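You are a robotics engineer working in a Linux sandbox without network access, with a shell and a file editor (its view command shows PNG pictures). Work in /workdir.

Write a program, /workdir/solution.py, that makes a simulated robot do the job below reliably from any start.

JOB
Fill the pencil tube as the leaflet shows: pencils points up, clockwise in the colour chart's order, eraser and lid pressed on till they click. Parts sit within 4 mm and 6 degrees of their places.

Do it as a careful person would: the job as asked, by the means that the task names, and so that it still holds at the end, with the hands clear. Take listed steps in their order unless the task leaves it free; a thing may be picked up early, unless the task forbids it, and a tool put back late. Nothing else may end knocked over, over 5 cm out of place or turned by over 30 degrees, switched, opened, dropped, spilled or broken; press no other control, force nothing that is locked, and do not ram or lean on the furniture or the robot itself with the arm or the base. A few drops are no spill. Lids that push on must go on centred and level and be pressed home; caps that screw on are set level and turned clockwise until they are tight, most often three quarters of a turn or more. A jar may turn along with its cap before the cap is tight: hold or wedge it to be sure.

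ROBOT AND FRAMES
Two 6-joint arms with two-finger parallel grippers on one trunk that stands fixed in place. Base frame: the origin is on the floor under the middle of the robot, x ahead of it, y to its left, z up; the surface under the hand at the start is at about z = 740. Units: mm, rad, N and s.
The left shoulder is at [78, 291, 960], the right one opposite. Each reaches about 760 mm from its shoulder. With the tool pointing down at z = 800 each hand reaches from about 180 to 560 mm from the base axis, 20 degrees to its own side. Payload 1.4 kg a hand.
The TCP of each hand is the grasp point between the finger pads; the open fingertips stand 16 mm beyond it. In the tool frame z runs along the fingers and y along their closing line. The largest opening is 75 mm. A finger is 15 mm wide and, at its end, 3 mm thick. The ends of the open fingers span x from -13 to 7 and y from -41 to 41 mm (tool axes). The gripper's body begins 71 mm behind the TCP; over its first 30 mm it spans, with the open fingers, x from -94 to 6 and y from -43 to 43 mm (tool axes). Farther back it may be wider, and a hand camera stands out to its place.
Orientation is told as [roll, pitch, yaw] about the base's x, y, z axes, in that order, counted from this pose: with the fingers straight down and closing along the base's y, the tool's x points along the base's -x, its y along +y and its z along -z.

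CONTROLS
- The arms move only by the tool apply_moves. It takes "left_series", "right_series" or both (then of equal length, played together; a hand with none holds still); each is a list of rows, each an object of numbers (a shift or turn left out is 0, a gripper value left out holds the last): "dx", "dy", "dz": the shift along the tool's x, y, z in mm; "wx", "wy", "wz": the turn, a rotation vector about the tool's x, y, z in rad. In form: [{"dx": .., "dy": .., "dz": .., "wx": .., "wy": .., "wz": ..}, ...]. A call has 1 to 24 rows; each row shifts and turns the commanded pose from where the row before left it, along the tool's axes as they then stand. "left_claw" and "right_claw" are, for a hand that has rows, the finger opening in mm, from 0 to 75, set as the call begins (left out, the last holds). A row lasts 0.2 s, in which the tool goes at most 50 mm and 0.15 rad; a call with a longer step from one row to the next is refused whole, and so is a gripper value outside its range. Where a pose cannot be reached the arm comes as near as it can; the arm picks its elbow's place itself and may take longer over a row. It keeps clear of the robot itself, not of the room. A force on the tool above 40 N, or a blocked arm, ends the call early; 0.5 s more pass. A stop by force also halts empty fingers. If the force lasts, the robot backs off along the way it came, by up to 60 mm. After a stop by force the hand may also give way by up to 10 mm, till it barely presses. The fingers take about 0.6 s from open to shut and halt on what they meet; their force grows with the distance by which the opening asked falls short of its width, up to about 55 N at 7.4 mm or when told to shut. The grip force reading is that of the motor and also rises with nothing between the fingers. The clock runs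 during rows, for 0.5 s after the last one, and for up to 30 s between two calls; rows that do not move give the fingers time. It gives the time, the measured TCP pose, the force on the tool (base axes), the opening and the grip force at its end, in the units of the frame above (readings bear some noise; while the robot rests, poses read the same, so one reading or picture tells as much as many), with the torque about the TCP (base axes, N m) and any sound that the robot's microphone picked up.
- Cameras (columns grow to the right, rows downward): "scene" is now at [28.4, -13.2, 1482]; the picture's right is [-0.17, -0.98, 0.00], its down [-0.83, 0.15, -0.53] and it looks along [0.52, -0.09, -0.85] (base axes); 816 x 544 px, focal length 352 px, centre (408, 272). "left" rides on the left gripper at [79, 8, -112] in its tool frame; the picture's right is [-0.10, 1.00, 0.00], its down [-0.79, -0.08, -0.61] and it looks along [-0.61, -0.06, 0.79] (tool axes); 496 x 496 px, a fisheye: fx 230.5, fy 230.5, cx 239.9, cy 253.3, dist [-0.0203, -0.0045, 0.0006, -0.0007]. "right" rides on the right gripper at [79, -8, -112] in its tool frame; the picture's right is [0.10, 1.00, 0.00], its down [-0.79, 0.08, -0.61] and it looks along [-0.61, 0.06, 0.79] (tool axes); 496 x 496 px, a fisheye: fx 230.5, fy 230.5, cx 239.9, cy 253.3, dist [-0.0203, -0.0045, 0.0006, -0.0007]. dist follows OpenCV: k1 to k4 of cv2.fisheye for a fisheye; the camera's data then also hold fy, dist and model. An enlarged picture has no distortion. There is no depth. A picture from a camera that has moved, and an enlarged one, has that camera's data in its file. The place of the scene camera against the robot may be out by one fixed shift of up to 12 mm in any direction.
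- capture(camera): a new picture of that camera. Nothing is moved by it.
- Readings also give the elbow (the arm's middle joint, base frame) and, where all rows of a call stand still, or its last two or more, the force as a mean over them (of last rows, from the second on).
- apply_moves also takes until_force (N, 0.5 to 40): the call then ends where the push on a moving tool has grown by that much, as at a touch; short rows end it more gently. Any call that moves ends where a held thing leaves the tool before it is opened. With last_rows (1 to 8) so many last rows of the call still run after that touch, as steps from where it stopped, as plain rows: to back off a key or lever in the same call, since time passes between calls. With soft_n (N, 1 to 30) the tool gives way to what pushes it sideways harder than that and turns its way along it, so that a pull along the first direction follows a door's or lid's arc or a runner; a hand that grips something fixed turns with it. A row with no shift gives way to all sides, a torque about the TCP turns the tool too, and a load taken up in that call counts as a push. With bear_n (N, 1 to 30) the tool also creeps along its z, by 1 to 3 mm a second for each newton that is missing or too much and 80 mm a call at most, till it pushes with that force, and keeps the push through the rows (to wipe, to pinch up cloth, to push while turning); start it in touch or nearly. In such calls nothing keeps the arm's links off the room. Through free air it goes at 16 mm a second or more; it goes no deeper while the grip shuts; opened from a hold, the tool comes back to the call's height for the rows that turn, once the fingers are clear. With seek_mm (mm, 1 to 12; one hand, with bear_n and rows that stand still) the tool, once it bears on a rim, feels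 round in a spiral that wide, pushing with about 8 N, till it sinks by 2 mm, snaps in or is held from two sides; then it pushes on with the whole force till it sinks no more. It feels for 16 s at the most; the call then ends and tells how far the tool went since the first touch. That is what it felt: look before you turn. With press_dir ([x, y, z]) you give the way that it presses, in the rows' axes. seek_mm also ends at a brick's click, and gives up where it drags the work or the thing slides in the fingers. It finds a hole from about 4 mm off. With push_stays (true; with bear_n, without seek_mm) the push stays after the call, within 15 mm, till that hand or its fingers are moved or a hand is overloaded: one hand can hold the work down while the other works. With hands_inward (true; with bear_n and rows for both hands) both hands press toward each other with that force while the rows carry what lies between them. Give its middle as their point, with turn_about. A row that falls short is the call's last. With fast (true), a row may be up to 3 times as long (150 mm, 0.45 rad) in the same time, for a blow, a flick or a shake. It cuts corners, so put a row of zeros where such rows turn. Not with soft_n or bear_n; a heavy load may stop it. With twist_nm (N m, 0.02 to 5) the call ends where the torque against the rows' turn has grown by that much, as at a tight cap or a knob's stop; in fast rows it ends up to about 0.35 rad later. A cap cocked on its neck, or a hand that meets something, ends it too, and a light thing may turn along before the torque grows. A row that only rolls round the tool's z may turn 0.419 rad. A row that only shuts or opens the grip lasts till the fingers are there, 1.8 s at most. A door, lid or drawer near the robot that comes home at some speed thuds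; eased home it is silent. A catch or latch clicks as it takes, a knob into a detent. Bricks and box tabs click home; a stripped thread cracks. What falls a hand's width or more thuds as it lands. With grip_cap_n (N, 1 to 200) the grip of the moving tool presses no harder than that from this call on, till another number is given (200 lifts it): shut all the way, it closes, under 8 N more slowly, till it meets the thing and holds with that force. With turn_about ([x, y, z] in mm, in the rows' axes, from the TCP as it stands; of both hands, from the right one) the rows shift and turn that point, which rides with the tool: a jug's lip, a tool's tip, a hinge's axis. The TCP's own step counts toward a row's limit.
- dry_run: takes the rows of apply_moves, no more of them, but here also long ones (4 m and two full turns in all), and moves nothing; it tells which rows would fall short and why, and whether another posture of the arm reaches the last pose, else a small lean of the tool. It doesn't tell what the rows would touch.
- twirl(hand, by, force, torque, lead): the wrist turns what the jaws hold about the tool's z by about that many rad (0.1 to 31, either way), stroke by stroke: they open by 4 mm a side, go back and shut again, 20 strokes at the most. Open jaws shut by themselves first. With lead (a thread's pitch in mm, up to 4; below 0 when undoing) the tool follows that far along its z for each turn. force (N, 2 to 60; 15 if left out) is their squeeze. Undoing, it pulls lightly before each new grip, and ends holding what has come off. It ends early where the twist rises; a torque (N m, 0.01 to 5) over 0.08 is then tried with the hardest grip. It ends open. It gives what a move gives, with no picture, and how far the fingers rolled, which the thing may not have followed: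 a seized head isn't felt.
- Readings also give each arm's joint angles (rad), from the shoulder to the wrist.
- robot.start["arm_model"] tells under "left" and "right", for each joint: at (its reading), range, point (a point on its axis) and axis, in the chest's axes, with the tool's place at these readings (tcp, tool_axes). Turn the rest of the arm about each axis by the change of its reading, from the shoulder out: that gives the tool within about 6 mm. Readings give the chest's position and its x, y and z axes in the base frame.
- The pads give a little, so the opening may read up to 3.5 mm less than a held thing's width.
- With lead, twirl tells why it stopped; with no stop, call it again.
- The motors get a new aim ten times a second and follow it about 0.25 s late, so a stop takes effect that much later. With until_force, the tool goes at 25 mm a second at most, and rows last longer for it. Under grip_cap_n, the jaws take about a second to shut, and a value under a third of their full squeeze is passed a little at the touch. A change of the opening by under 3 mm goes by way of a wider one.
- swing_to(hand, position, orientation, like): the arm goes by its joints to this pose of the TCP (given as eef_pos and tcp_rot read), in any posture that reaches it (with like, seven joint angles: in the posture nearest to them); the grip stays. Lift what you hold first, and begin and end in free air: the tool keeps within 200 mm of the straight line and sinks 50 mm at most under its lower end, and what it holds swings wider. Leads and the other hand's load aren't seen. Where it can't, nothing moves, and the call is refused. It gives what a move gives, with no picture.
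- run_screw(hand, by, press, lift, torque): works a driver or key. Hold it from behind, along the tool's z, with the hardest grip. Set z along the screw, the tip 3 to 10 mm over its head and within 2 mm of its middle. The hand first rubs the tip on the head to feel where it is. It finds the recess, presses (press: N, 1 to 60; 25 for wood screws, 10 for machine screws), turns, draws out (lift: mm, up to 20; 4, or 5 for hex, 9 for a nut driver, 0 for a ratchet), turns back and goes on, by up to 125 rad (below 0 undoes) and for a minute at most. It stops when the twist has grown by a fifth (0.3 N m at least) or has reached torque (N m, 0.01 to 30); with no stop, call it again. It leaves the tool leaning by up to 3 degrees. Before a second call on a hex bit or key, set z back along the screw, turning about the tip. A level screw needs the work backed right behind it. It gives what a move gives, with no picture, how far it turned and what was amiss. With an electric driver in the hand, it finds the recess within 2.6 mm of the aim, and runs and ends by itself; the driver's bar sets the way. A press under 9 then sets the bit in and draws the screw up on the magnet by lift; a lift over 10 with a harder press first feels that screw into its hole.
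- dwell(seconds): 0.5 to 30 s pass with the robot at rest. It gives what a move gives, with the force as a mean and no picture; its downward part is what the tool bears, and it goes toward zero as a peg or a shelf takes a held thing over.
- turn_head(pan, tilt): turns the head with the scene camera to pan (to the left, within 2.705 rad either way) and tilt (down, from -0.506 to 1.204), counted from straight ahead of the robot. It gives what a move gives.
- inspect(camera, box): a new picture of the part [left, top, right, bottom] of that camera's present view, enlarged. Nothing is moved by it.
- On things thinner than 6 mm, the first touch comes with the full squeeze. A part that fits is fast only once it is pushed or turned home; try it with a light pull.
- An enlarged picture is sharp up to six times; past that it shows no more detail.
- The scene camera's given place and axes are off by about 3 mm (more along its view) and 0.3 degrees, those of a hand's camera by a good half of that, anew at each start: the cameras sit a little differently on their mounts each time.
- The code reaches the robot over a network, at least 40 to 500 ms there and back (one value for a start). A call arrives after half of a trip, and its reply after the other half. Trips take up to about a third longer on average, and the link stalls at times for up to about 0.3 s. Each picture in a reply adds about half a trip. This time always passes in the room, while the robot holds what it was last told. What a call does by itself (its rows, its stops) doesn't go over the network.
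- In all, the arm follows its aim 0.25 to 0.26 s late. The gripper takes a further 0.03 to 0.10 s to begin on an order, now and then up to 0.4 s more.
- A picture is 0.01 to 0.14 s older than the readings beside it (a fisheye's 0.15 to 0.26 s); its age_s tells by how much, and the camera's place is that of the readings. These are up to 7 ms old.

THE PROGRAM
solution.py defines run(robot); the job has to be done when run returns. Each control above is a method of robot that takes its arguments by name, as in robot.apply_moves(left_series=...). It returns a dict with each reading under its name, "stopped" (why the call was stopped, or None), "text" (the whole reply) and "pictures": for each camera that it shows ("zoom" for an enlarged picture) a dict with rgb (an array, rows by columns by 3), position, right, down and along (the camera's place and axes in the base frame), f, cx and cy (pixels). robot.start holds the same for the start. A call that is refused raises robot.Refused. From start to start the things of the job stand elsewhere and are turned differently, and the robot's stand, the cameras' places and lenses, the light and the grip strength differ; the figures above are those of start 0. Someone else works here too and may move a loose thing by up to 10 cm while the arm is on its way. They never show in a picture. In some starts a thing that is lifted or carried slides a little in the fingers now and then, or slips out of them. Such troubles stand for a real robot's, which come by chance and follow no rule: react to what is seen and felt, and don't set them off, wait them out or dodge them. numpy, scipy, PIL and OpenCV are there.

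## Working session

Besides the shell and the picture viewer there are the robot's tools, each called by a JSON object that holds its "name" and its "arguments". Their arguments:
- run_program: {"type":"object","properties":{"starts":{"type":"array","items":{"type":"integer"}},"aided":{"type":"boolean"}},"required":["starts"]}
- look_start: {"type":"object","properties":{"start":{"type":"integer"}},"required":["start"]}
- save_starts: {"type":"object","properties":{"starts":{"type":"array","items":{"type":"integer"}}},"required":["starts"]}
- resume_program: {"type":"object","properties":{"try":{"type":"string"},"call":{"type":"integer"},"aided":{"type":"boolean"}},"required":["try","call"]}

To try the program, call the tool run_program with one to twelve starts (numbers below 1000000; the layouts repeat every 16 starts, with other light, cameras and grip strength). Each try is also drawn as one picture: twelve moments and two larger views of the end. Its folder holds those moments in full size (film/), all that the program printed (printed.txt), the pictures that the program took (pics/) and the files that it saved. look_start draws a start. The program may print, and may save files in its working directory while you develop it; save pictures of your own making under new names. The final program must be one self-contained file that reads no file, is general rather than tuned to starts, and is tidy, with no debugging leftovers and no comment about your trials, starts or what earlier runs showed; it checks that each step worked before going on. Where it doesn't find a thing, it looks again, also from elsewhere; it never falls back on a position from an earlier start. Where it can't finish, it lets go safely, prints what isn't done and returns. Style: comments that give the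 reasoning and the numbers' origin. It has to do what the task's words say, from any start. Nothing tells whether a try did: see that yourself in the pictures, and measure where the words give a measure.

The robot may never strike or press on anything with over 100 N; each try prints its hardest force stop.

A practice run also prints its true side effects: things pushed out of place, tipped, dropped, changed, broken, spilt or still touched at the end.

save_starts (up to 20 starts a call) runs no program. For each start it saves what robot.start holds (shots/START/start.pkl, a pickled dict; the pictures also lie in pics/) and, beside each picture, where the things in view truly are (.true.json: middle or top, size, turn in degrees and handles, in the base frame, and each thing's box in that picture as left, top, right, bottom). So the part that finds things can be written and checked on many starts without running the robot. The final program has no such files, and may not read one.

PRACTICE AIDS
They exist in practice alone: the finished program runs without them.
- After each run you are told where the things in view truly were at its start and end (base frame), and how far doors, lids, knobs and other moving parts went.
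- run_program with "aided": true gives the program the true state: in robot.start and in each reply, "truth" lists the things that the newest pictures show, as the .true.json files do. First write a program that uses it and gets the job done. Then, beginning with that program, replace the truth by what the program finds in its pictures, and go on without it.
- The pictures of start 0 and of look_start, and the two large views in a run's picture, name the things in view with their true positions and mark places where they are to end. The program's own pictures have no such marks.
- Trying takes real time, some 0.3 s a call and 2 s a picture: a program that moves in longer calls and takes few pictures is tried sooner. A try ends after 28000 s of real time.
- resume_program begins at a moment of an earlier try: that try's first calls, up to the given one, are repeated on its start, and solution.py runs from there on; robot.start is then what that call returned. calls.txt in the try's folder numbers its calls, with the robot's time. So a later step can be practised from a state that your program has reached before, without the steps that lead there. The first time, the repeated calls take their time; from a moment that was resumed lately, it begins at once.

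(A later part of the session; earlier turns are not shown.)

{"name": "run_program", "arguments": {"starts": [89,105,65,66,67,68,69,70,71,72,74,75], "aided": true}}

```text
start 89: the program ran to its end; ended at 2127 s after 1343 calls; force stops 0; side effects: none; picture: runs/026_start89/film.png
truly, at the start (base frame, mm): round stone holder middle [631.0, 131.0, 755.0], turned 139.0 degrees; short card tube middle [392.0, 103.0, 784.0], turned 44.0 degrees; ten-hole insert middle [704.0, -21.0, 802.0], turned 179.0 degrees; red drawing pencil middle [437.0, 297.0, 761.0], turned -45.0 degrees; orange drawing pencil middle [505.0, 229.0, 761.0], turned -45.0 degrees; yellow drawing pencil middle [386.0, 348.0, 761.0], turned -45.0 degrees; green drawing pencil middle [471.0, 263.0, 761.0], turned -45.0 degrees; teal drawing pencil middle [539.0, 196.0, 761.0], turned -45.0 degrees; blue drawing pencil middle [420.0, 314.0, 761.0], turned -45.0 degrees; purple drawing pencil middle [488.0, 246.0, 761.0], turned -45.0 degrees; pink drawing pencil middle [403.0, 331.0, 761.0], turned -45.0 degrees; brown drawing pencil middle [522.0, 212.0, 761.0], turned -45.0 degrees; black drawing pencil middle [454.0, 280.0, 761.0], turned -45.0 degrees; round cap eraser middle [632.0, -125.0, 752.0], turned -163.0 degrees; tall clear lid middle [566.0, -28.0, 801.0], turned -57.0 degrees; pencil tray middle [463.0, 272.0, 750.0], turned -45.0 degrees
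truly, at the end (base frame, mm): round stone holder middle [631.0, 131.0, 755.0], turned 139.0 degrees; short card tube middle [631.0, 131.0, 794.0], turned 27.0 degrees; ten-hole insert middle [631.0, 131.0, 810.0], turned 171.0 degrees; red drawing pencil middle [619.0, 144.0, 844.0], turned -73.0 degrees; orange drawing pencil middle [629.0, 149.0, 844.0], turned -59.0 degrees; yellow drawing pencil middle [639.0, 147.0, 844.0], turned -80.0 degrees; green drawing pencil middle [647.0, 139.0, 844.0], turned -74.0 degrees; teal drawing pencil middle [649.0, 129.0, 844.0], turned -77.0 degrees; blue drawing pencil middle [644.0, 118.0, 844.0], turned -90.0 degrees; purple drawing pencil middle [634.0, 113.0, 844.0], turned -101.0 degrees; pink drawing pencil middle [624.0, 116.0, 844.0], turned -137.0 degrees; brown drawing pencil middle [615.0, 123.0, 844.0], turned -73.0 degrees; black drawing pencil middle [614.0, 134.0, 844.0], turned -78.0 degrees; round cap eraser middle [631.0, 131.0, 870.0], turned 167.0 degrees; tall clear lid middle [631.0, 131.0, 879.0], turned -66.0 degrees
47 tube: the left hand was held up
788 blue: the left hand was held up
1343 The pencil tube is filled and closed.

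start 105: the program ran to its end; ended at 2359 s after 1331 calls; force stops 0; side effects: none; picture: runs/026_start105/film.png
truly, at the start (base frame, mm): round stone holder middle [631.0, 131.0, 755.0], turned 139.0 degrees; short card tube middle [392.0, 103.0, 784.0], turned 44.0 degrees; red drawing pencil middle [437.0, 297.0, 761.0], turned -45.0 degrees; orange drawing pencil middle [505.0, 229.0, 761.0], turned -45.0 degrees; yellow drawing pencil middle [387.0, 348.0, 761.0], turned -45.0 degrees; green drawing pencil middle [471.0, 263.0, 761.0], turned -45.0 degrees; teal drawing pencil middle [539.0, 195.0, 761.0], turned -45.0 degrees; blue drawing pencil middle [420.0, 314.0, 761.0], turned -45.0 degrees; purple drawing pencil middle [488.0, 246.0, 761.0], turned -45.0 degrees; pink drawing pencil middle [403.0, 331.0, 761.0], turned -45.0 degrees; brown drawing pencil middle [522.0, 212.0, 761.0], turned -45.0 degrees; black drawing pencil middle [454.0, 280.0, 761.0], turned -45.0 degrees; tall clear lid middle [566.0, -28.0, 801.0], turned -57.0 degrees; pencil tray middle [463.0, 272.0, 750.0], turned -45.0 degrees; colour chart middle [669.0, 466.0, 864.0], turned -43.0 degrees
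truly, at the end (base frame, mm): round stone holder middle [631.0, 131.0, 755.0], turned 139.0 degrees; short card tube middle [631.0, 130.0, 794.0], turned 37.0 degrees; ten-hole insert middle [631.0, 130.0, 810.0], turned -163.0 degrees; red drawing pencil middle [614.0, 137.0, 844.0], turned -55.0 degrees; orange drawing pencil middle [621.0, 145.0, 844.0], turned -53.0 degrees; yellow drawing pencil middle [631.0, 148.0, 844.0], turned -56.0 degrees; green drawing pencil middle [642.0, 145.0, 844.0], turned -60.0 degrees; teal drawing pencil middle [648.0, 136.0, 844.0], turned -63.0 degrees; blue drawing pencil middle [649.0, 124.0, 844.0], turned -64.0 degrees; purple drawing pencil middle [642.0, 116.0, 844.0], turned -63.0 degrees; pink drawing pencil middle [630.0, 113.0, 844.0], turned -79.0 degrees; brown drawing pencil middle [620.0, 116.0, 844.0], turned -78.0 degrees; black drawing pencil middle [615.0, 125.0, 844.0], turned -71.0 degrees; round cap eraser middle [631.0, 130.0, 870.0], turned -66.0 degrees; tall clear lid middle [631.0, 130.0, 879.0], turned -65.0 degrees
174 eraser: the left camera does not show the eraser where it was
1331 The pencil tube is filled and closed.

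start 65: the program ran to its end; ended at 1292 s after 960 calls; force stops 0; side effects: none; picture: runs/026_start65/film.png
truly, at the start (base frame, mm): round stone holder middle [533.0, -146.0, 755.0], turned -92.0 degrees; short card tube middle [654.0, -231.0, 784.0], turned -140.0 degrees; ten-hole insert middle [370.0, -213.0, 796.0], turned 157.0 degrees; red drawing pencil middle [520.0, 101.0, 761.0], turned -90.0 degrees; orange drawing pencil middle [520.0, 5.0, 761.0], turned -90.0 degrees; yellow drawing pencil middle [520.0, 173.0, 761.0], turned -90.0 degrees; green drawing pencil middle [520.0, 53.0, 761.0], turned -90.0 degrees; teal drawing pencil middle [520.0, -43.0, 761.0], turned -90.0 degrees; blue drawing pencil middle [520.0, 125.0, 761.0], turned -90.0 degrees; purple drawing pencil middle [520.0, 29.0, 761.0], turned -90.0 degrees; pink drawing pencil middle [520.0, 149.0, 761.0], turned -90.0 degrees; brown drawing pencil middle [520.0, -19.0, 761.0], turned -90.0 degrees; black drawing pencil middle [520.0, 77.0, 761.0], turned -90.0 degrees; round cap eraser middle [615.0, -499.0, 752.0], turned -48.0 degrees; tall clear lid middle [660.0, -364.0, 801.0], turned -88.0 degrees; pencil tray middle [520.0, 65.0, 750.0], turned -90.0 degrees
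truly, at the end (base frame, mm): round stone holder middle [533.0, -146.0, 755.0], turned -92.0 degrees; short card tube middle [533.0, -146.0, 794.0], turned -92.0 degrees; ten-hole insert middle [533.0, -146.0, 810.0], turned 179.0 degrees; red drawing pencil middle [516.0, -145.0, 844.0], turned -96.0 degrees; orange drawing pencil middle [519.0, -135.0, 844.0], turned -113.0 degrees; yellow drawing pencil middle [528.0, -129.0, 844.0], turned -117.0 degrees; green drawing pencil middle [539.0, -129.0, 844.0], turned -98.0 degrees; teal drawing pencil middle [548.0, -135.0, 844.0], turned -104.0 degrees; blue drawing pencil middle [551.0, -146.0, 844.0], turned -107.0 degrees; purple drawing pencil middle [547.0, -157.0, 844.0], turned -108.0 degrees; pink drawing pencil middle [538.0, -163.0, 844.0], turned -107.0 degrees; brown drawing pencil middle [527.0, -163.0, 844.0], turned -90.0 degrees; black drawing pencil middle [519.0, -156.0, 844.0], turned -104.0 degrees; round cap eraser middle [533.0, -146.0, 870.0], turned 30.0 degrees; tall clear lid middle [533.0, -146.0, 879.0], turned -37.0 degrees; teal t-shirt middle [524.0, -720.0, 775.0]
960 The pencil tube is filled and closed.

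start 66: the program ran to its end; ended at 1678 s after 974 calls; force stops 0; side effects: none; picture: runs/026_start66/film.png
truly, at the start (base frame, mm): round stone holder middle [459.0, -99.0, 755.0], turned 98.0 degrees; short card tube middle [550.0, -284.0, 790.0], turned 104.0 degrees; ten-hole insert middle [378.0, -262.0, 796.0], turned 13.0 degrees; red drawing pencil middle [520.0, 151.0, 761.0], turned -90.0 degrees; orange drawing pencil middle [520.0, 55.0, 761.0], turned -90.0 degrees; yellow drawing pencil middle [520.0, 223.0, 761.0], turned -90.0 degrees; green drawing pencil middle [520.0, 103.0, 761.0], turned -90.0 degrees; teal drawing pencil middle [520.0, 7.0, 761.0], turned -90.0 degrees; blue drawing pencil middle [520.0, 175.0, 761.0], turned -90.0 degrees; purple drawing pencil middle [520.0, 79.0, 761.0], turned -90.0 degrees; pink drawing pencil middle [520.0, 199.0, 761.0], turned -90.0 degrees; brown drawing pencil middle [520.0, 31.0, 761.0], turned -90.0 degrees; black drawing pencil middle [520.0, 127.0, 761.0], turned -90.0 degrees; round cap eraser middle [649.0, -183.0, 752.0], turned 30.0 degrees; tall clear lid middle [422.0, -488.0, 801.0], turned -89.0 degrees; tube tray middle [515.0, -290.0, 747.0], turned -90.0 degrees
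truly, at the end (base frame, mm): round stone holder middle [459.0, -99.0, 755.0], turned 98.0 degrees; short card tube middle [460.0, -99.0, 794.0], turned 160.0 degrees; ten-hole insert middle [460.0, -99.0, 810.0], turned 65.0 degrees; red drawing pencil middle [442.0, -97.0, 844.0], turned -94.0 degrees; orange drawing pencil middle [447.0, -87.0, 844.0], turned -103.0 degrees; yellow drawing pencil middle [456.0, -82.0, 844.0], turned -98.0 degrees; green drawing pencil middle [467.0, -83.0, 844.0], turned -96.0 degrees; teal drawing pencil middle [475.0, -90.0, 844.0], turned -102.0 degrees; blue drawing pencil middle [477.0, -101.0, 844.0], turned -96.0 degrees; purple drawing pencil middle [472.0, -111.0, 844.0], turned -125.0 degrees; pink drawing pencil middle [463.0, -117.0, 844.0], turned -97.0 degrees; brown drawing pencil middle [452.0, -115.0, 844.0], turned -96.0 degrees; black drawing pencil middle [444.0, -107.0, 844.0], turned -123.0 degrees; round cap eraser middle [460.0, -99.0, 870.0], turned 82.0 degrees; tall clear lid middle [460.0, -99.0, 879.0], turned -9.0 degrees; teal t-shirt middle [524.0, -670.0, 775.0]
31 tube: the right camera does not show the tube where it was
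974 The pencil tube is filled and closed.

start 67: the program ran to its end; ended at 1495 s after 1115 calls; force stops 0; side effects: none; picture: runs/026_start67/film.png
truly, at the start (base frame, mm): round stone holder middle [505.0, -155.0, 755.0], turned -87.0 degrees; short card tube middle [514.0, -407.0, 790.0], turned -50.0 degrees; ten-hole insert middle [393.0, -124.0, 796.0], turned -9.0 degrees; red drawing pencil middle [520.0, 101.0, 761.0], turned -90.0 degrees; orange drawing pencil middle [520.0, 5.0, 761.0], turned -90.0 degrees; yellow drawing pencil middle [520.0, 173.0, 761.0], turned -90.0 degrees; green drawing pencil middle [520.0, 53.0, 761.0], turned -90.0 degrees; teal drawing pencil middle [520.0, -43.0, 761.0], turned -90.0 degrees; blue drawing pencil middle [520.0, 125.0, 761.0], turned -90.0 degrees; purple drawing pencil middle [520.0, 29.0, 761.0], turned -90.0 degrees; pink drawing pencil middle [520.0, 149.0, 761.0], turned -90.0 degrees; brown drawing pencil middle [520.0, -19.0, 761.0], turned -90.0 degrees; black drawing pencil middle [520.0, 77.0, 761.0], turned -90.0 degrees; round cap eraser middle [673.0, -240.0, 752.0], turned -68.0 degrees; tall clear lid middle [650.0, -318.0, 801.0], turned -161.0 degrees; tube tray middle [515.0, -340.0, 747.0], turned -90.0 degrees
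truly, at the end (base frame, mm): round stone holder middle [505.0, -155.0, 755.0], turned -87.0 degrees; short card tube middle [506.0, -155.0, 794.0], turned 4.0 degrees; ten-hole insert middle [505.0, -155.0, 810.0], turned -3.0 degrees; red drawing pencil middle [487.0, -154.0, 844.0], turned -108.0 degrees; orange drawing pencil middle [492.0, -144.0, 844.0], turned -107.0 degrees; yellow drawing pencil middle [501.0, -138.0, 844.0], turned -94.0 degrees; green drawing pencil middle [511.0, -139.0, 844.0], turned -133.0 degrees; teal drawing pencil middle [520.0, -145.0, 844.0], turned -112.0 degrees; blue drawing pencil middle [523.0, -157.0, 844.0], turned -107.0 degrees; purple drawing pencil middle [519.0, -167.0, 844.0], turned -118.0 degrees; pink drawing pencil middle [510.0, -172.0, 844.0], turned -108.0 degrees; brown drawing pencil middle [499.0, -171.0, 844.0], turned -133.0 degrees; black drawing pencil middle [491.0, -164.0, 844.0], turned -134.0 degrees; round cap eraser middle [505.0, -155.0, 870.0], turned -10.0 degrees; tall clear lid middle [506.0, -155.0, 879.0], turned -113.0 degrees; teal t-shirt middle [524.0, -720.0, 775.0]
543 green: the green has missed its hole
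1115 The pencil tube is filled and closed.

start 68: the program ran to its end; ended at 1657 s after 946 calls; force stops 0; side effects: none; picture: runs/026_start68/film.png
truly, at the start (base frame, mm): round stone holder middle [515.0, -50.0, 755.0], turned -90.0 degrees; short card tube middle [551.0, -214.0, 790.0], turned 44.0 degrees; ten-hole insert middle [484.0, -303.0, 802.0], turned -153.0 degrees; red drawing pencil middle [526.0, 197.0, 761.0], turned -94.0 degrees; orange drawing pencil middle [519.0, 101.0, 761.0], turned -94.0 degrees; yellow drawing pencil middle [531.0, 268.0, 761.0], turned -94.0 degrees; green drawing pencil middle [523.0, 149.0, 761.0], turned -94.0 degrees; teal drawing pencil middle [516.0, 53.0, 761.0], turned -94.0 degrees; blue drawing pencil middle [528.0, 220.0, 761.0], turned -94.0 degrees; purple drawing pencil middle [521.0, 125.0, 761.0], turned -94.0 degrees; pink drawing pencil middle [529.0, 244.0, 761.0], turned -94.0 degrees; brown drawing pencil middle [518.0, 77.0, 761.0], turned -94.0 degrees; black drawing pencil middle [524.0, 173.0, 761.0], turned -94.0 degrees; round cap eraser middle [419.0, -77.0, 752.0], turned 163.0 degrees; tall clear lid middle [652.0, -217.0, 801.0], turned -168.0 degrees; tube tray middle [506.0, -238.0, 747.0], turned -92.0 degrees
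truly, at the end (base frame, mm): round stone holder middle [515.0, -50.0, 755.0], turned -90.0 degrees; short card tube middle [516.0, -50.0, 794.0], turned 91.0 degrees; ten-hole insert middle [516.0, -50.0, 810.0], turned -91.0 degrees; red drawing pencil middle [499.0, -55.0, 844.0], turned -122.0 degrees; orange drawing pencil middle [499.0, -44.0, 844.0], turned -115.0 degrees; yellow drawing pencil middle [506.0, -35.0, 844.0], turned -110.0 degrees; green drawing pencil middle [516.0, -32.0, 844.0], turned -140.0 degrees; teal drawing pencil middle [527.0, -36.0, 844.0], turned 178.0 degrees; blue drawing pencil middle [533.0, -44.0, 844.0], turned -135.0 degrees; purple drawing pencil middle [533.0, -56.0, 844.0], turned -122.0 degrees; pink drawing pencil middle [526.0, -64.0, 844.0], turned -125.0 degrees; brown drawing pencil middle [516.0, -67.0, 844.0], turned -116.0 degrees; black drawing pencil middle [505.0, -64.0, 844.0], turned -109.0 degrees; round cap eraser middle [516.0, -50.0, 870.0], turned -170.0 degrees; tall clear lid middle [516.0, -50.0, 879.0], turned -114.0 degrees; teal t-shirt middle [524.0, -620.0, 775.0]
742 brown: the left hand was held up
946 The pencil tube is filled and closed.

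start 69: the program ran to its end; ended at 1485 s after 956 calls; force stops 0; side effects: none; picture: runs/026_start69/film.png
truly, at the start (base frame, mm): round stone holder middle [375.0, -151.0, 755.0], turned 81.0 degrees; short card tube middle [606.0, -151.0, 784.0], turned -153.0 degrees; ten-hole insert middle [350.0, -323.0, 796.0], turned -129.0 degrees; red drawing pencil middle [520.0, 101.0, 761.0], turned -90.0 degrees; orange drawing pencil middle [520.0, 5.0, 761.0], turned -90.0 degrees; yellow drawing pencil middle [520.0, 173.0, 761.0], turned -90.0 degrees; green drawing pencil middle [520.0, 53.0, 761.0], turned -90.0 degrees; teal drawing pencil middle [520.0, -43.0, 761.0], turned -90.0 degrees; blue drawing pencil middle [520.0, 125.0, 761.0], turned -90.0 degrees; purple drawing pencil middle [520.0, 29.0, 761.0], turned -90.0 degrees; pink drawing pencil middle [520.0, 149.0, 761.0], turned -90.0 degrees; brown drawing pencil middle [520.0, -19.0, 761.0], turned -90.0 degrees; black drawing pencil middle [520.0, 77.0, 761.0], turned -90.0 degrees; round cap eraser middle [570.0, -552.0, 752.0], turned 126.0 degrees; tall clear lid middle [652.0, -503.0, 801.0], turned -59.0 degrees; tube tray middle [515.0, -340.0, 747.0], turned -90.0 degrees
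truly, at the end (base frame, mm): round stone holder middle [376.0, -151.0, 755.0], turned 81.0 degrees; short card tube middle [376.0, -150.0, 794.0], turned -131.0 degrees; ten-hole insert middle [376.0, -150.0, 810.0], turned -66.0 degrees; red drawing pencil middle [358.0, -152.0, 844.0], turned -73.0 degrees; orange drawing pencil middle [361.0, -142.0, 844.0], turned -109.0 degrees; yellow drawing pencil middle [369.0, -135.0, 844.0], turned -86.0 degrees; green drawing pencil middle [380.0, -133.0, 844.0], turned -122.0 degrees; teal drawing pencil middle [390.0, -138.0, 844.0], turned -118.0 degrees; blue drawing pencil middle [394.0, -149.0, 844.0], turned -107.0 degrees; purple drawing pencil middle [392.0, -159.0, 844.0], turned -83.0 degrees; pink drawing pencil middle [383.0, -167.0, 844.0], turned -86.0 degrees; brown drawing pencil middle [373.0, -169.0, 844.0], turned -125.0 degrees; black drawing pencil middle [363.0, -163.0, 844.0], turned -102.0 degrees; round cap eraser middle [376.0, -150.0, 870.0], turned -147.0 degrees; tall clear lid middle [376.0, -150.0, 879.0], turned 5.0 degrees; teal t-shirt middle [524.0, -720.0, 775.0]
868 black: the black does not sit home
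956 The pencil tube is filled and closed.

start 70: the program ran to its end; ended at 1322 s after 963 calls; force stops 0; side effects: none; picture: runs/026_start70/film.png
truly, at the start (base frame, mm): round stone holder middle [503.0, -148.0, 755.0], turned -88.0 degrees; short card tube middle [637.0, -201.0, 784.0], turned 144.0 degrees; ten-hole insert middle [650.0, -385.0, 796.0], turned 148.0 degrees; red drawing pencil middle [520.0, 101.0, 761.0], turned -90.0 degrees; orange drawing pencil middle [520.0, 5.0, 761.0], turned -90.0 degrees; yellow drawing pencil middle [520.0, 173.0, 761.0], turned -90.0 degrees; green drawing pencil middle [520.0, 53.0, 761.0], turned -90.0 degrees; teal drawing pencil middle [520.0, -43.0, 761.0], turned -90.0 degrees; blue drawing pencil middle [520.0, 125.0, 761.0], turned -90.0 degrees; purple drawing pencil middle [520.0, 29.0, 761.0], turned -90.0 degrees; pink drawing pencil middle [520.0, 149.0, 761.0], turned -90.0 degrees; brown drawing pencil middle [520.0, -19.0, 761.0], turned -90.0 degrees; black drawing pencil middle [520.0, 77.0, 761.0], turned -90.0 degrees; round cap eraser middle [493.0, -423.0, 758.0], turned -108.0 degrees; tall clear lid middle [485.0, -294.0, 807.0], turned 88.0 degrees; pencil tray middle [520.0, 65.0, 750.0], turned -90.0 degrees
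truly, at the end (base frame, mm): round stone holder middle [503.0, -148.0, 755.0], turned -88.0 degrees; short card tube middle [504.0, -148.0, 794.0], turned -170.0 degrees; ten-hole insert middle [504.0, -148.0, 810.0], turned -174.0 degrees; red drawing pencil middle [486.0, -150.0, 844.0], turned -123.0 degrees; orange drawing pencil middle [488.0, -139.0, 844.0], turned -131.0 degrees; yellow drawing pencil middle [497.0, -132.0, 844.0], turned -118.0 degrees; green drawing pencil middle [507.0, -131.0, 844.0], turned -134.0 degrees; teal drawing pencil middle [517.0, -136.0, 844.0], turned -147.0 degrees; blue drawing pencil middle [521.0, -146.0, 844.0], turned -144.0 degrees; purple drawing pencil middle [519.0, -157.0, 844.0], turned -145.0 degrees; pink drawing pencil middle [511.0, -164.0, 844.0], turned -137.0 degrees; brown drawing pencil middle [500.0, -166.0, 844.0], turned -133.0 degrees; black drawing pencil middle [491.0, -160.0, 844.0], turned -131.0 degrees; round cap eraser middle [504.0, -148.0, 870.0], turned -49.0 degrees; tall clear lid middle [504.0, -148.0, 879.0], turned 128.0 degrees; teal t-shirt middle [524.0, -720.0, 775.0]
963 The pencil tube is filled and closed.

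start 71: the program ran to its end; ended at 1364 s after 1037 calls; force stops 0; side effects: none; picture: runs/026_start71/film.png
truly, at the start (base frame, mm): round stone holder middle [557.0, -253.0, 755.0], turned -84.0 degrees; short card tube middle [642.0, -437.0, 784.0], turned 66.0 degrees; ten-hole insert middle [621.0, -634.0, 796.0], turned -110.0 degrees; red drawing pencil middle [519.0, -3.0, 761.0], turned -90.0 degrees; orange drawing pencil middle [519.0, -99.0, 761.0], turned -90.0 degrees; yellow drawing pencil middle [520.0, 69.0, 761.0], turned -90.0 degrees; green drawing pencil middle [519.0, -51.0, 761.0], turned -90.0 degrees; teal drawing pencil middle [519.0, -147.0, 761.0], turned -90.0 degrees; blue drawing pencil middle [520.0, 21.0, 761.0], turned -90.0 degrees; purple drawing pencil middle [519.0, -75.0, 761.0], turned -90.0 degrees; pink drawing pencil middle [520.0, 45.0, 761.0], turned -90.0 degrees; brown drawing pencil middle [519.0, -123.0, 761.0], turned -90.0 degrees; black drawing pencil middle [519.0, -27.0, 761.0], turned -90.0 degrees; round cap eraser middle [553.0, -516.0, 758.0], turned -28.0 degrees; tall clear lid middle [366.0, -352.0, 801.0], turned -145.0 degrees; tube tray middle [515.0, -440.0, 747.0], turned -90.0 degrees
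truly, at the end (base frame, mm): round stone holder middle [557.0, -253.0, 755.0], turned -84.0 degrees; short card tube middle [558.0, -253.0, 794.0], turned 128.0 degrees; ten-hole insert middle [557.0, -253.0, 810.0], turned -25.0 degrees; red drawing pencil middle [540.0, -257.0, 844.0], turned -130.0 degrees; orange drawing pencil middle [541.0, -246.0, 844.0], turned -154.0 degrees; yellow drawing pencil middle [549.0, -238.0, 844.0], turned -137.0 degrees; green drawing pencil middle [560.0, -236.0, 844.0], turned -139.0 degrees; teal drawing pencil middle [570.0, -240.0, 844.0], turned -114.0 degrees; blue drawing pencil middle [575.0, -250.0, 844.0], turned -151.0 degrees; purple drawing pencil middle [574.0, -261.0, 844.0], turned -143.0 degrees; pink drawing pencil middle [566.0, -269.0, 844.0], turned -145.0 degrees; brown drawing pencil middle [555.0, -271.0, 844.0], turned -137.0 degrees; black drawing pencil middle [545.0, -266.0, 844.0], turned -165.0 degrees; round cap eraser middle [557.0, -253.0, 870.0], turned 44.0 degrees; tall clear lid middle [558.0, -253.0, 879.0], turned -101.0 degrees; tube tray middle [515.0, -440.0, 747.0], turned -90.0 degrees
1037 The pencil tube is filled and closed.

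start 72: the program ran to its end; ended at 1454 s after 980 calls; force stops 0; side effects: none; picture: runs/026_start72/film.png
truly, at the start (base frame, mm): round stone holder middle [525.0, -153.0, 755.0], turned -93.0 degrees; short card tube middle [569.0, -305.0, 790.0], turned -108.0 degrees; ten-hole insert middle [358.0, -390.0, 796.0], turned -7.0 degrees; red drawing pencil middle [532.0, 104.0, 761.0], turned -85.0 degrees; orange drawing pencil middle [541.0, 8.0, 761.0], turned -85.0 degrees; yellow drawing pencil middle [525.0, 175.0, 761.0], turned -85.0 degrees; green drawing pencil middle [536.0, 56.0, 761.0], turned -85.0 degrees; teal drawing pencil middle [545.0, -40.0, 761.0], turned -85.0 degrees; blue drawing pencil middle [530.0, 127.0, 761.0], turned -85.0 degrees; purple drawing pencil middle [538.0, 32.0, 761.0], turned -85.0 degrees; pink drawing pencil middle [527.0, 151.0, 761.0], turned -85.0 degrees; brown drawing pencil middle [543.0, -16.0, 761.0], turned -85.0 degrees; black drawing pencil middle [534.0, 80.0, 761.0], turned -85.0 degrees; round cap eraser middle [625.0, -531.0, 752.0], turned 32.0 degrees; tall clear lid middle [401.0, -142.0, 801.0], turned -31.0 degrees; tube tray middle [515.0, -340.0, 747.0], turned -90.0 degrees
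truly, at the end (base frame, mm): round stone holder middle [525.0, -153.0, 755.0], turned -93.0 degrees; short card tube middle [526.0, -152.0, 794.0], turned -47.0 degrees; ten-hole insert middle [526.0, -153.0, 810.0], turned 56.0 degrees; red drawing pencil middle [509.0, -147.0, 844.0], turned -113.0 degrees; orange drawing pencil middle [515.0, -138.0, 844.0], turned -133.0 degrees; yellow drawing pencil middle [526.0, -135.0, 844.0], turned -126.0 degrees; green drawing pencil middle [536.0, -137.0, 844.0], turned -131.0 degrees; teal drawing pencil middle [543.0, -146.0, 844.0], turned -102.0 degrees; blue drawing pencil middle [543.0, -158.0, 844.0], turned -101.0 degrees; purple drawing pencil middle [537.0, -166.0, 844.0], turned -144.0 degrees; pink drawing pencil middle [526.0, -170.0, 844.0], turned -129.0 degrees; brown drawing pencil middle [516.0, -167.0, 844.0], turned -102.0 degrees; black drawing pencil middle [509.0, -159.0, 844.0], turned -115.0 degrees; round cap eraser middle [526.0, -153.0, 870.0], turned 109.0 degrees; tall clear lid middle [526.0, -152.0, 879.0], turned -7.0 degrees; teal t-shirt middle [524.0, -720.0, 775.0]
980 The pencil tube is filled and closed.

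start 74: the program ran to its end; ended at 1364 s after 970 calls; force stops 0; side effects: none; picture: runs/026_start74/film.png
truly, at the start (base frame, mm): round stone holder middle [525.0, -152.0, 755.0], turned -86.0 degrees; short card tube middle [384.0, -123.0, 784.0], turned -180.0 degrees; ten-hole insert middle [525.0, -390.0, 802.0], turned -107.0 degrees; red drawing pencil middle [528.0, 99.0, 761.0], turned -90.0 degrees; orange drawing pencil middle [528.0, 3.0, 761.0], turned -90.0 degrees; yellow drawing pencil middle [528.0, 171.0, 761.0], turned -90.0 degrees; green drawing pencil middle [528.0, 51.0, 761.0], turned -90.0 degrees; teal drawing pencil middle [528.0, -45.0, 761.0], turned -90.0 degrees; blue drawing pencil middle [528.0, 123.0, 761.0], turned -90.0 degrees; purple drawing pencil middle [528.0, 27.0, 761.0], turned -90.0 degrees; pink drawing pencil middle [528.0, 147.0, 761.0], turned -90.0 degrees; brown drawing pencil middle [528.0, -21.0, 761.0], turned -90.0 degrees; black drawing pencil middle [528.0, 75.0, 761.0], turned -90.0 degrees; round cap eraser middle [440.0, -369.0, 758.0], turned -158.0 degrees; tall clear lid middle [645.0, -165.0, 801.0], turned 12.0 degrees; tube tray middle [514.0, -348.0, 747.0], turned -94.0 degrees
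truly, at the end (base frame, mm): round stone holder middle [525.0, -152.0, 755.0], turned -86.0 degrees; short card tube middle [526.0, -152.0, 794.0], turned -176.0 degrees; ten-hole insert middle [526.0, -152.0, 810.0], turned -57.0 degrees; red drawing pencil middle [509.0, -157.0, 844.0], turned -154.0 degrees; orange drawing pencil middle [509.0, -145.0, 844.0], turned -119.0 degrees; yellow drawing pencil middle [516.0, -138.0, 844.0], turned -145.0 degrees; green drawing pencil middle [527.0, -135.0, 844.0], turned -138.0 degrees; teal drawing pencil middle [537.0, -138.0, 844.0], turned -104.0 degrees; blue drawing pencil middle [544.0, -147.0, 844.0], turned -135.0 degrees; purple drawing pencil middle [543.0, -159.0, 844.0], turned 170.0 degrees; pink drawing pencil middle [535.0, -167.0, 844.0], turned -131.0 degrees; brown drawing pencil middle [525.0, -170.0, 844.0], turned -144.0 degrees; black drawing pencil middle [515.0, -166.0, 844.0], turned -140.0 degrees; round cap eraser middle [526.0, -152.0, 870.0], turned -92.0 degrees; tall clear lid middle [526.0, -152.0, 879.0], turned -2.0 degrees; teal t-shirt middle [524.0, -720.0, 775.0]
970 The pencil tube is filled and closed.

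start 75: the program ran to its end; ended at 1517 s after 994 calls; force stops 0; side effects: none; picture: runs/026_start75/film.png
truly, at the start (base frame, mm): round stone holder middle [516.0, -101.0, 755.0], turned 92.0 degrees; short card tube middle [534.0, -219.0, 790.0], turned 43.0 degrees; ten-hole insert middle [370.0, -318.0, 796.0], turned 13.0 degrees; red drawing pencil middle [537.0, 154.0, 761.0], turned -82.0 degrees; orange drawing pencil middle [551.0, 59.0, 761.0], turned -82.0 degrees; yellow drawing pencil middle [527.0, 226.0, 761.0], turned -82.0 degrees; green drawing pencil middle [544.0, 107.0, 761.0], turned -82.0 degrees; teal drawing pencil middle [558.0, 12.0, 761.0], turned -82.0 degrees; blue drawing pencil middle [534.0, 178.0, 761.0], turned -82.0 degrees; purple drawing pencil middle [548.0, 83.0, 761.0], turned -82.0 degrees; pink drawing pencil middle [530.0, 202.0, 761.0], turned -82.0 degrees; brown drawing pencil middle [555.0, 36.0, 761.0], turned -82.0 degrees; black drawing pencil middle [541.0, 131.0, 761.0], turned -82.0 degrees; round cap eraser middle [603.0, -162.0, 752.0], turned -163.0 degrees; tall clear lid middle [640.0, -312.0, 801.0], turned -114.0 degrees; pencil tray middle [543.0, 119.0, 750.0], turned -82.0 degrees
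truly, at the end (base frame, mm): round stone holder middle [516.0, -101.0, 755.0], turned 92.0 degrees; short card tube middle [517.0, -101.0, 794.0], turned 89.0 degrees; ten-hole insert middle [517.0, -101.0, 810.0], turned 74.0 degrees; red drawing pencil middle [499.0, -101.0, 844.0], turned -89.0 degrees; orange drawing pencil middle [502.0, -91.0, 844.0], turned -135.0 degrees; yellow drawing pencil middle [511.0, -84.0, 844.0], turned 179.0 degrees; green drawing pencil middle [522.0, -84.0, 844.0], turned -127.0 degrees; teal drawing pencil middle [532.0, -90.0, 844.0], turned -123.0 degrees; blue drawing pencil middle [535.0, -100.0, 844.0], turned -135.0 degrees; purple drawing pencil middle [532.0, -111.0, 844.0], turned -123.0 degrees; pink drawing pencil middle [523.0, -118.0, 844.0], turned -114.0 degrees; brown drawing pencil middle [512.0, -118.0, 844.0], turned -144.0 degrees; black drawing pencil middle [502.0, -112.0, 844.0], turned -131.0 degrees; round cap eraser middle [517.0, -101.0, 870.0], turned -169.0 degrees; tall clear lid middle [517.0, -101.0, 879.0], turned -61.0 degrees; teal t-shirt middle [524.0, -670.0, 775.0]
994 The pencil tube is filled and closed.
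```

View /workdir/runs/026_start67/film.png

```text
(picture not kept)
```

```bash
cd /workdir/runs; seg(){ awk -v a=$2 -v b=$3 '$1+0>=a && $1+0<=b' $1/log.txt | cut -c1-165; }; seg 026_start89 30 62; echo; seg 026_start89 770 800; echo; seg 026_start68 725 750
```

```text
30  sl 6.0 15.4 -11.6 -21.5 > 1.6 -2.1 3.3 r -5 -13 4 
31  sl 6.0 17.0 -13.6 -18.2 > 1.3 -2.9 3.9 r -3 -7 1 
32 LOOK left f687 tube:q0.91/156 d2.9  T[ 3 -6 -1]
33  sl 2.5 17.1 -11.5 -26.5 > -0.1 -0.2 1.0 r 3 4 12 
34 LOOK left f638 tube:q0.77/156 d1.5  T[ 3 -6 -1]
35  sl 1.8 8.6 -6.5 -20.7 > 0.4 -0.6 -1.9 r 1 -4 24 
36 LOOK left f602 tube:q0.55/114 d0.8  T[ 3 -6 -1]
37 CLAW left (0, 12) w55.9 grip 7.3 F[-2.4  2.4  2.9] 
38  sl 8.0 0.0 0.0 35.0 > 0.2 -0.6 -1.6 r 2 2 -0 
38 == approach -0.8764933640904686
39 TRAVEL left t=101.9 to [624.  141.5 843. ] room 0.74 w55.9 
40 LOOK left f458 tube:q0.92/88 d1.2 | [-3.4  2.1 47.8] lean [ 19 -13] sd [2.6 4.4 4.4] T[ 3 -9 -4]
41 LOOK left f712 tube:q0.99/31 d0.1 holder:q0.79/45 d4.2 | [-2.9 -0.6 44.8] lean [27 -9] sd [0.4 0.4 0.4] T[ 2 -6 -1]
42  sl 1.5 2.9 0.6 -7.8 > 4.0 0.3 5.6 r -2 -21 -28 
43  sl 1.5 4.0 0.3 5.6 > 2.4 -0.1 5.4 r -8 -10 -25 
44  sl 1.5 2.4 -0.1 5.4 > 2.3 -1.1 5.2 r -7 -12 -35 
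45  sl 1.5 2.3 -1.1 5.2 > 1.8 -0.0 3.0 r -3 -12 -44 
46  sl 1.5 1.8 -0.0 3.0 > -1.6 0.3 -2.2 r -2 5 -40 
47  sl 1.5 -1.6 0.3 -2.2 > 4.6 -0.3 5.9 r -6 -13 -38 
47 PRINT tube: the left hand was held up
47 == recover
48 CLAW left (0, 12) w54.8 grip 13.0 F[ 9.  -0.5 -1.5] 
50  sl 8.0 0.0 0.0 24.0 > 0.1 -0.4 -1.8 r 0 3 1 
51 TRAVEL left t=119.6 to [ 242.   541.8 1047.2] room 0.74 w54.8 
53 LOOK scene f1946 holder:q0.86/142 d0.1  T[ 2 -8  0]
53 == fit tube
53 == approach -0.8764920818737505
54 TRAVEL left t=127.1 to [625.1 139.4 845.3] room 0.75 w54.8 
55 LOOK left f488 tube:q0.88/80 d0.4 | [-1.9 -1.2 50.3] lean [10 -9] sd [2.  3.3 2.1] T[ 2 -8  0]
56 LOOK left f662 tube:q0.87/31 d0.2 holder:q0.80/60 d1.6 | [-2.2 -2.7 50.6] lean [ 15 -10] sd [0.5 0.3 0.4] T[ 2 -6 -1]
57  sl 1.5 2.2 2.7 -13.6 > 3.3 0.8 5.0 r -2 -12 -45 
58  sl 1.5 3.3 0.8 5.0 > 3.1 0.2 4.7 r -1 -11 -47 
59  sl 1.5 3.1 0.2 4.7 > 1.8 -0.4 4.1 r -4 -8 -48 
60  sl 1.5 1.8 -0.4 4.1 > 0.4 0.1 3.3 r -2 -0 -49 
61  sl 1.5 0.4 0.1 3.3 > 1.5 0.8 1.5 r -3 -3 -47 
62  sl 1.5 1.5 0.8 1.5 > 0.9 -1.7 1.6 r -9 -3 -59 
62 == insert -0.8764920818737505

770  sl 2.5 1.8 -0.3 3.1 > 1.1 -0.2 0.9 r -0 2 -1 
771 LOOK left f284 blue:q0.89/65 d0.6 | [-158.6 -132.4  243.8] lean [ 41 774] sd [1.8 1.8 1.9] T[ 1 -5  0]
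772  sl 1.8 20.2 -13.8 -7.3 > 1.3 -1.0 -1.4 r 0 5 -2 
773 LOOK left f254 blue:q0.93/65 d0.3 | [-158.8 -132.5  243.9] lean [ 42 774] sd [1.8 1.8 1.9] T[ 1 -5  0]
774 CLAW left (0, 20) w6.3 grip 44.4 F[-4.1  2.4  0.8] 
775 CLAW right (30,) w30.3 grip 0.1 F[0.  0.8 0.3] 
776  sr 8.0 -14.2 -17.9 9.6 > 0.8 -2.0 -4.0 r -6 7 -0 
777  sr 8.0 -13.4 -19.9 5.6 > -0.2 0.4 2.0 r 0 -2 1 
778 TRAVEL right t=1302.5 to [ 251.8 -536.3 1053.8] room 0.74 w30.3 
779 == approach -0.8868754811582855
780 TRAVEL left t=1307.3 to [ 639.1  132.7 1108.9] room 0.58 w6.3 
781 LOOK left f216 blue:q0.90/54 d1.3 | [ 14.2 -10.5 203.1] lean [3 5] sd [2.7 3.9 2.6] T[ 2 -7  1]
782 LOOK scene f1938 blue:q0.97/32 d1.3 insert:q0.92/63 d0.0 tube:q0.88/118 d0.0 | [ 14.5  -9.7 204.1] lean [5 1] sd [2.3 0.7 1.8] T[ 2 -7  0]
783  sl 1.5 0.5 -1.2 -12.1 > 2.6 -2.4 8.8 r -10 -22 6 
784  sl 1.5 2.6 -2.4 8.8 > 1.7 -0.2 6.1 r -5 -14 13 
785  sl 1.5 1.7 -0.2 6.1 > 0.7 -0.2 4.8 r -4 -9 13 
786  sl 1.5 0.7 -0.2 4.8 > 1.0 0.5 3.5 r -4 -7 15 
787  sl 1.5 1.0 0.5 3.5 > -0.2 -0.0 2.7 r -7 -0 17 
788  sl 1.5 -0.2 -0.0 2.7 > -0.9 0.4 -8.4 r -3 18 13 
788 PRINT blue: the left hand was held up
788 == recover
789 CLAW left (0, 20) w6.3 grip 44.9 F[ 8.7 -0.5  4.5] 
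791 TRAVEL left t=1323.8 to [ 246.4  544.1 1052.5] room 0.74 w6.3 
793 LOOK scene f1946 holder:q0.83/92 d0.2  T[ 3 -8  0]
794 == fit blue
794 == approach -0.8870068954612467
795 TRAVEL left t=1331.3 to [ 641.1  134.5 1095.2] room 0.58 w6.3 
796 LOOK left f216 blue:q0.91/54 d0.0 | [ 11.6  -7.7 190. ] lean [35  0] sd [2.5 3.3 2. ] T[ 2 -5  0]
797 LOOK scene f1946 blue:q1.00/36 d2.1 insert:q0.85/63 d0.0 tube:q0.87/118 d0.1 | [ 11.7  -5.6 190.2] lean [33  1] sd [1.8 0.6 1.4] T[ 2 -7  0]
798  sl 1.5 3.0 -5.5 1.8 > -3.3 -1.4 -1.7 r -1 6 16 
799  sl 1.5 -3.3 -1.4 -1.7 > -2.8 -1.0 -1.7 r -4 10 25 
800  sl 1.5 -2.8 -1.0 -1.7 > -1.9 -0.4 -0.4 r -3 7 25 

727 LOOK scene f2042 pink:q0.96/40 d1.2 insert:q0.88/26 d0.1 | [-14.7 -10.9   1.7] lean [6 0] sd [0.7 0.5 2.1] T[-5 -1 -1]
727 == fit brown
728 LOOK scene f2035 brown:q0.96/80 d7.9  T[-5 -1  0]
728 == take brown 19
730 TRAVEL left t=1287.1 to [437.1  79.4 866.1] room 1.14 w18.6 
731 LOOK left f813 brown:q0.84/80 d2.4  T[-5 -2  0]
732  sl 6.0 10.9 -2.9 -19.6 > 1.8 0.2 1.9 r -1 -8 3 
733  sl 6.0 12.7 -2.7 -17.8 > 2.2 -1.3 1.3 r 0 0 1 
734 LOOK left f861 brown:q0.76/80 d1.5  T[-5 -2  0]
735  sl 2.5 15.6 -0.7 -33.8 > 2.2 0.6 0.0 r 4 -5 1 
736 LOOK left f894 brown:q0.76/80 d0.7  T[-5 -2  0]
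737  sl 1.8 10.2 0.3 -23.9 > -3.2 3.9 -7.8 r 10 13 -2 
738  sl 1.8 -3.2 3.9 -7.8 > -2.8 3.9 -6.9 r 6 11 -0 
739  sl 1.8 -2.8 3.9 -6.9 > -3.7 3.8 -6.5 r 5 12 -2 
740  sl 1.8 -3.7 3.8 -6.5 > -4.2 4.0 -6.0 r 0 14 -2 
741  sl 1.8 -4.2 4.0 -6.0 > -4.3 3.9 -6.0 r 0 14 -4 
742  sl 1.8 -4.3 3.9 -6.0 > -4.5 3.7 -5.9 r 0 14 -4 
742 PRINT brown: the left hand was held up
742 == recover
744 CLAW left (31.0,) w30.6 grip 0.1 F[-1.   1.   2.4] 
745  sl 8.0 -8.9 0.5 23.1 > 3.3 -4.1 2.2 r -1 -25 7 
746  sl 8.0 -2.8 -1.8 12.6 > 2.3 -3.9 3.2 r -9 -10 -5 
747  sl 8.0 -0.5 -5.7 15.8 > -1.2 0.2 0.6 r 0 15 2 
748 TRAVEL left t=1318.5 to [ 245.4  540.9 1036.2] room 0.74 w30.6 
750 LOOK scene f2042 holder:q0.82/96 d0.1  T[-5 -1  0]
```

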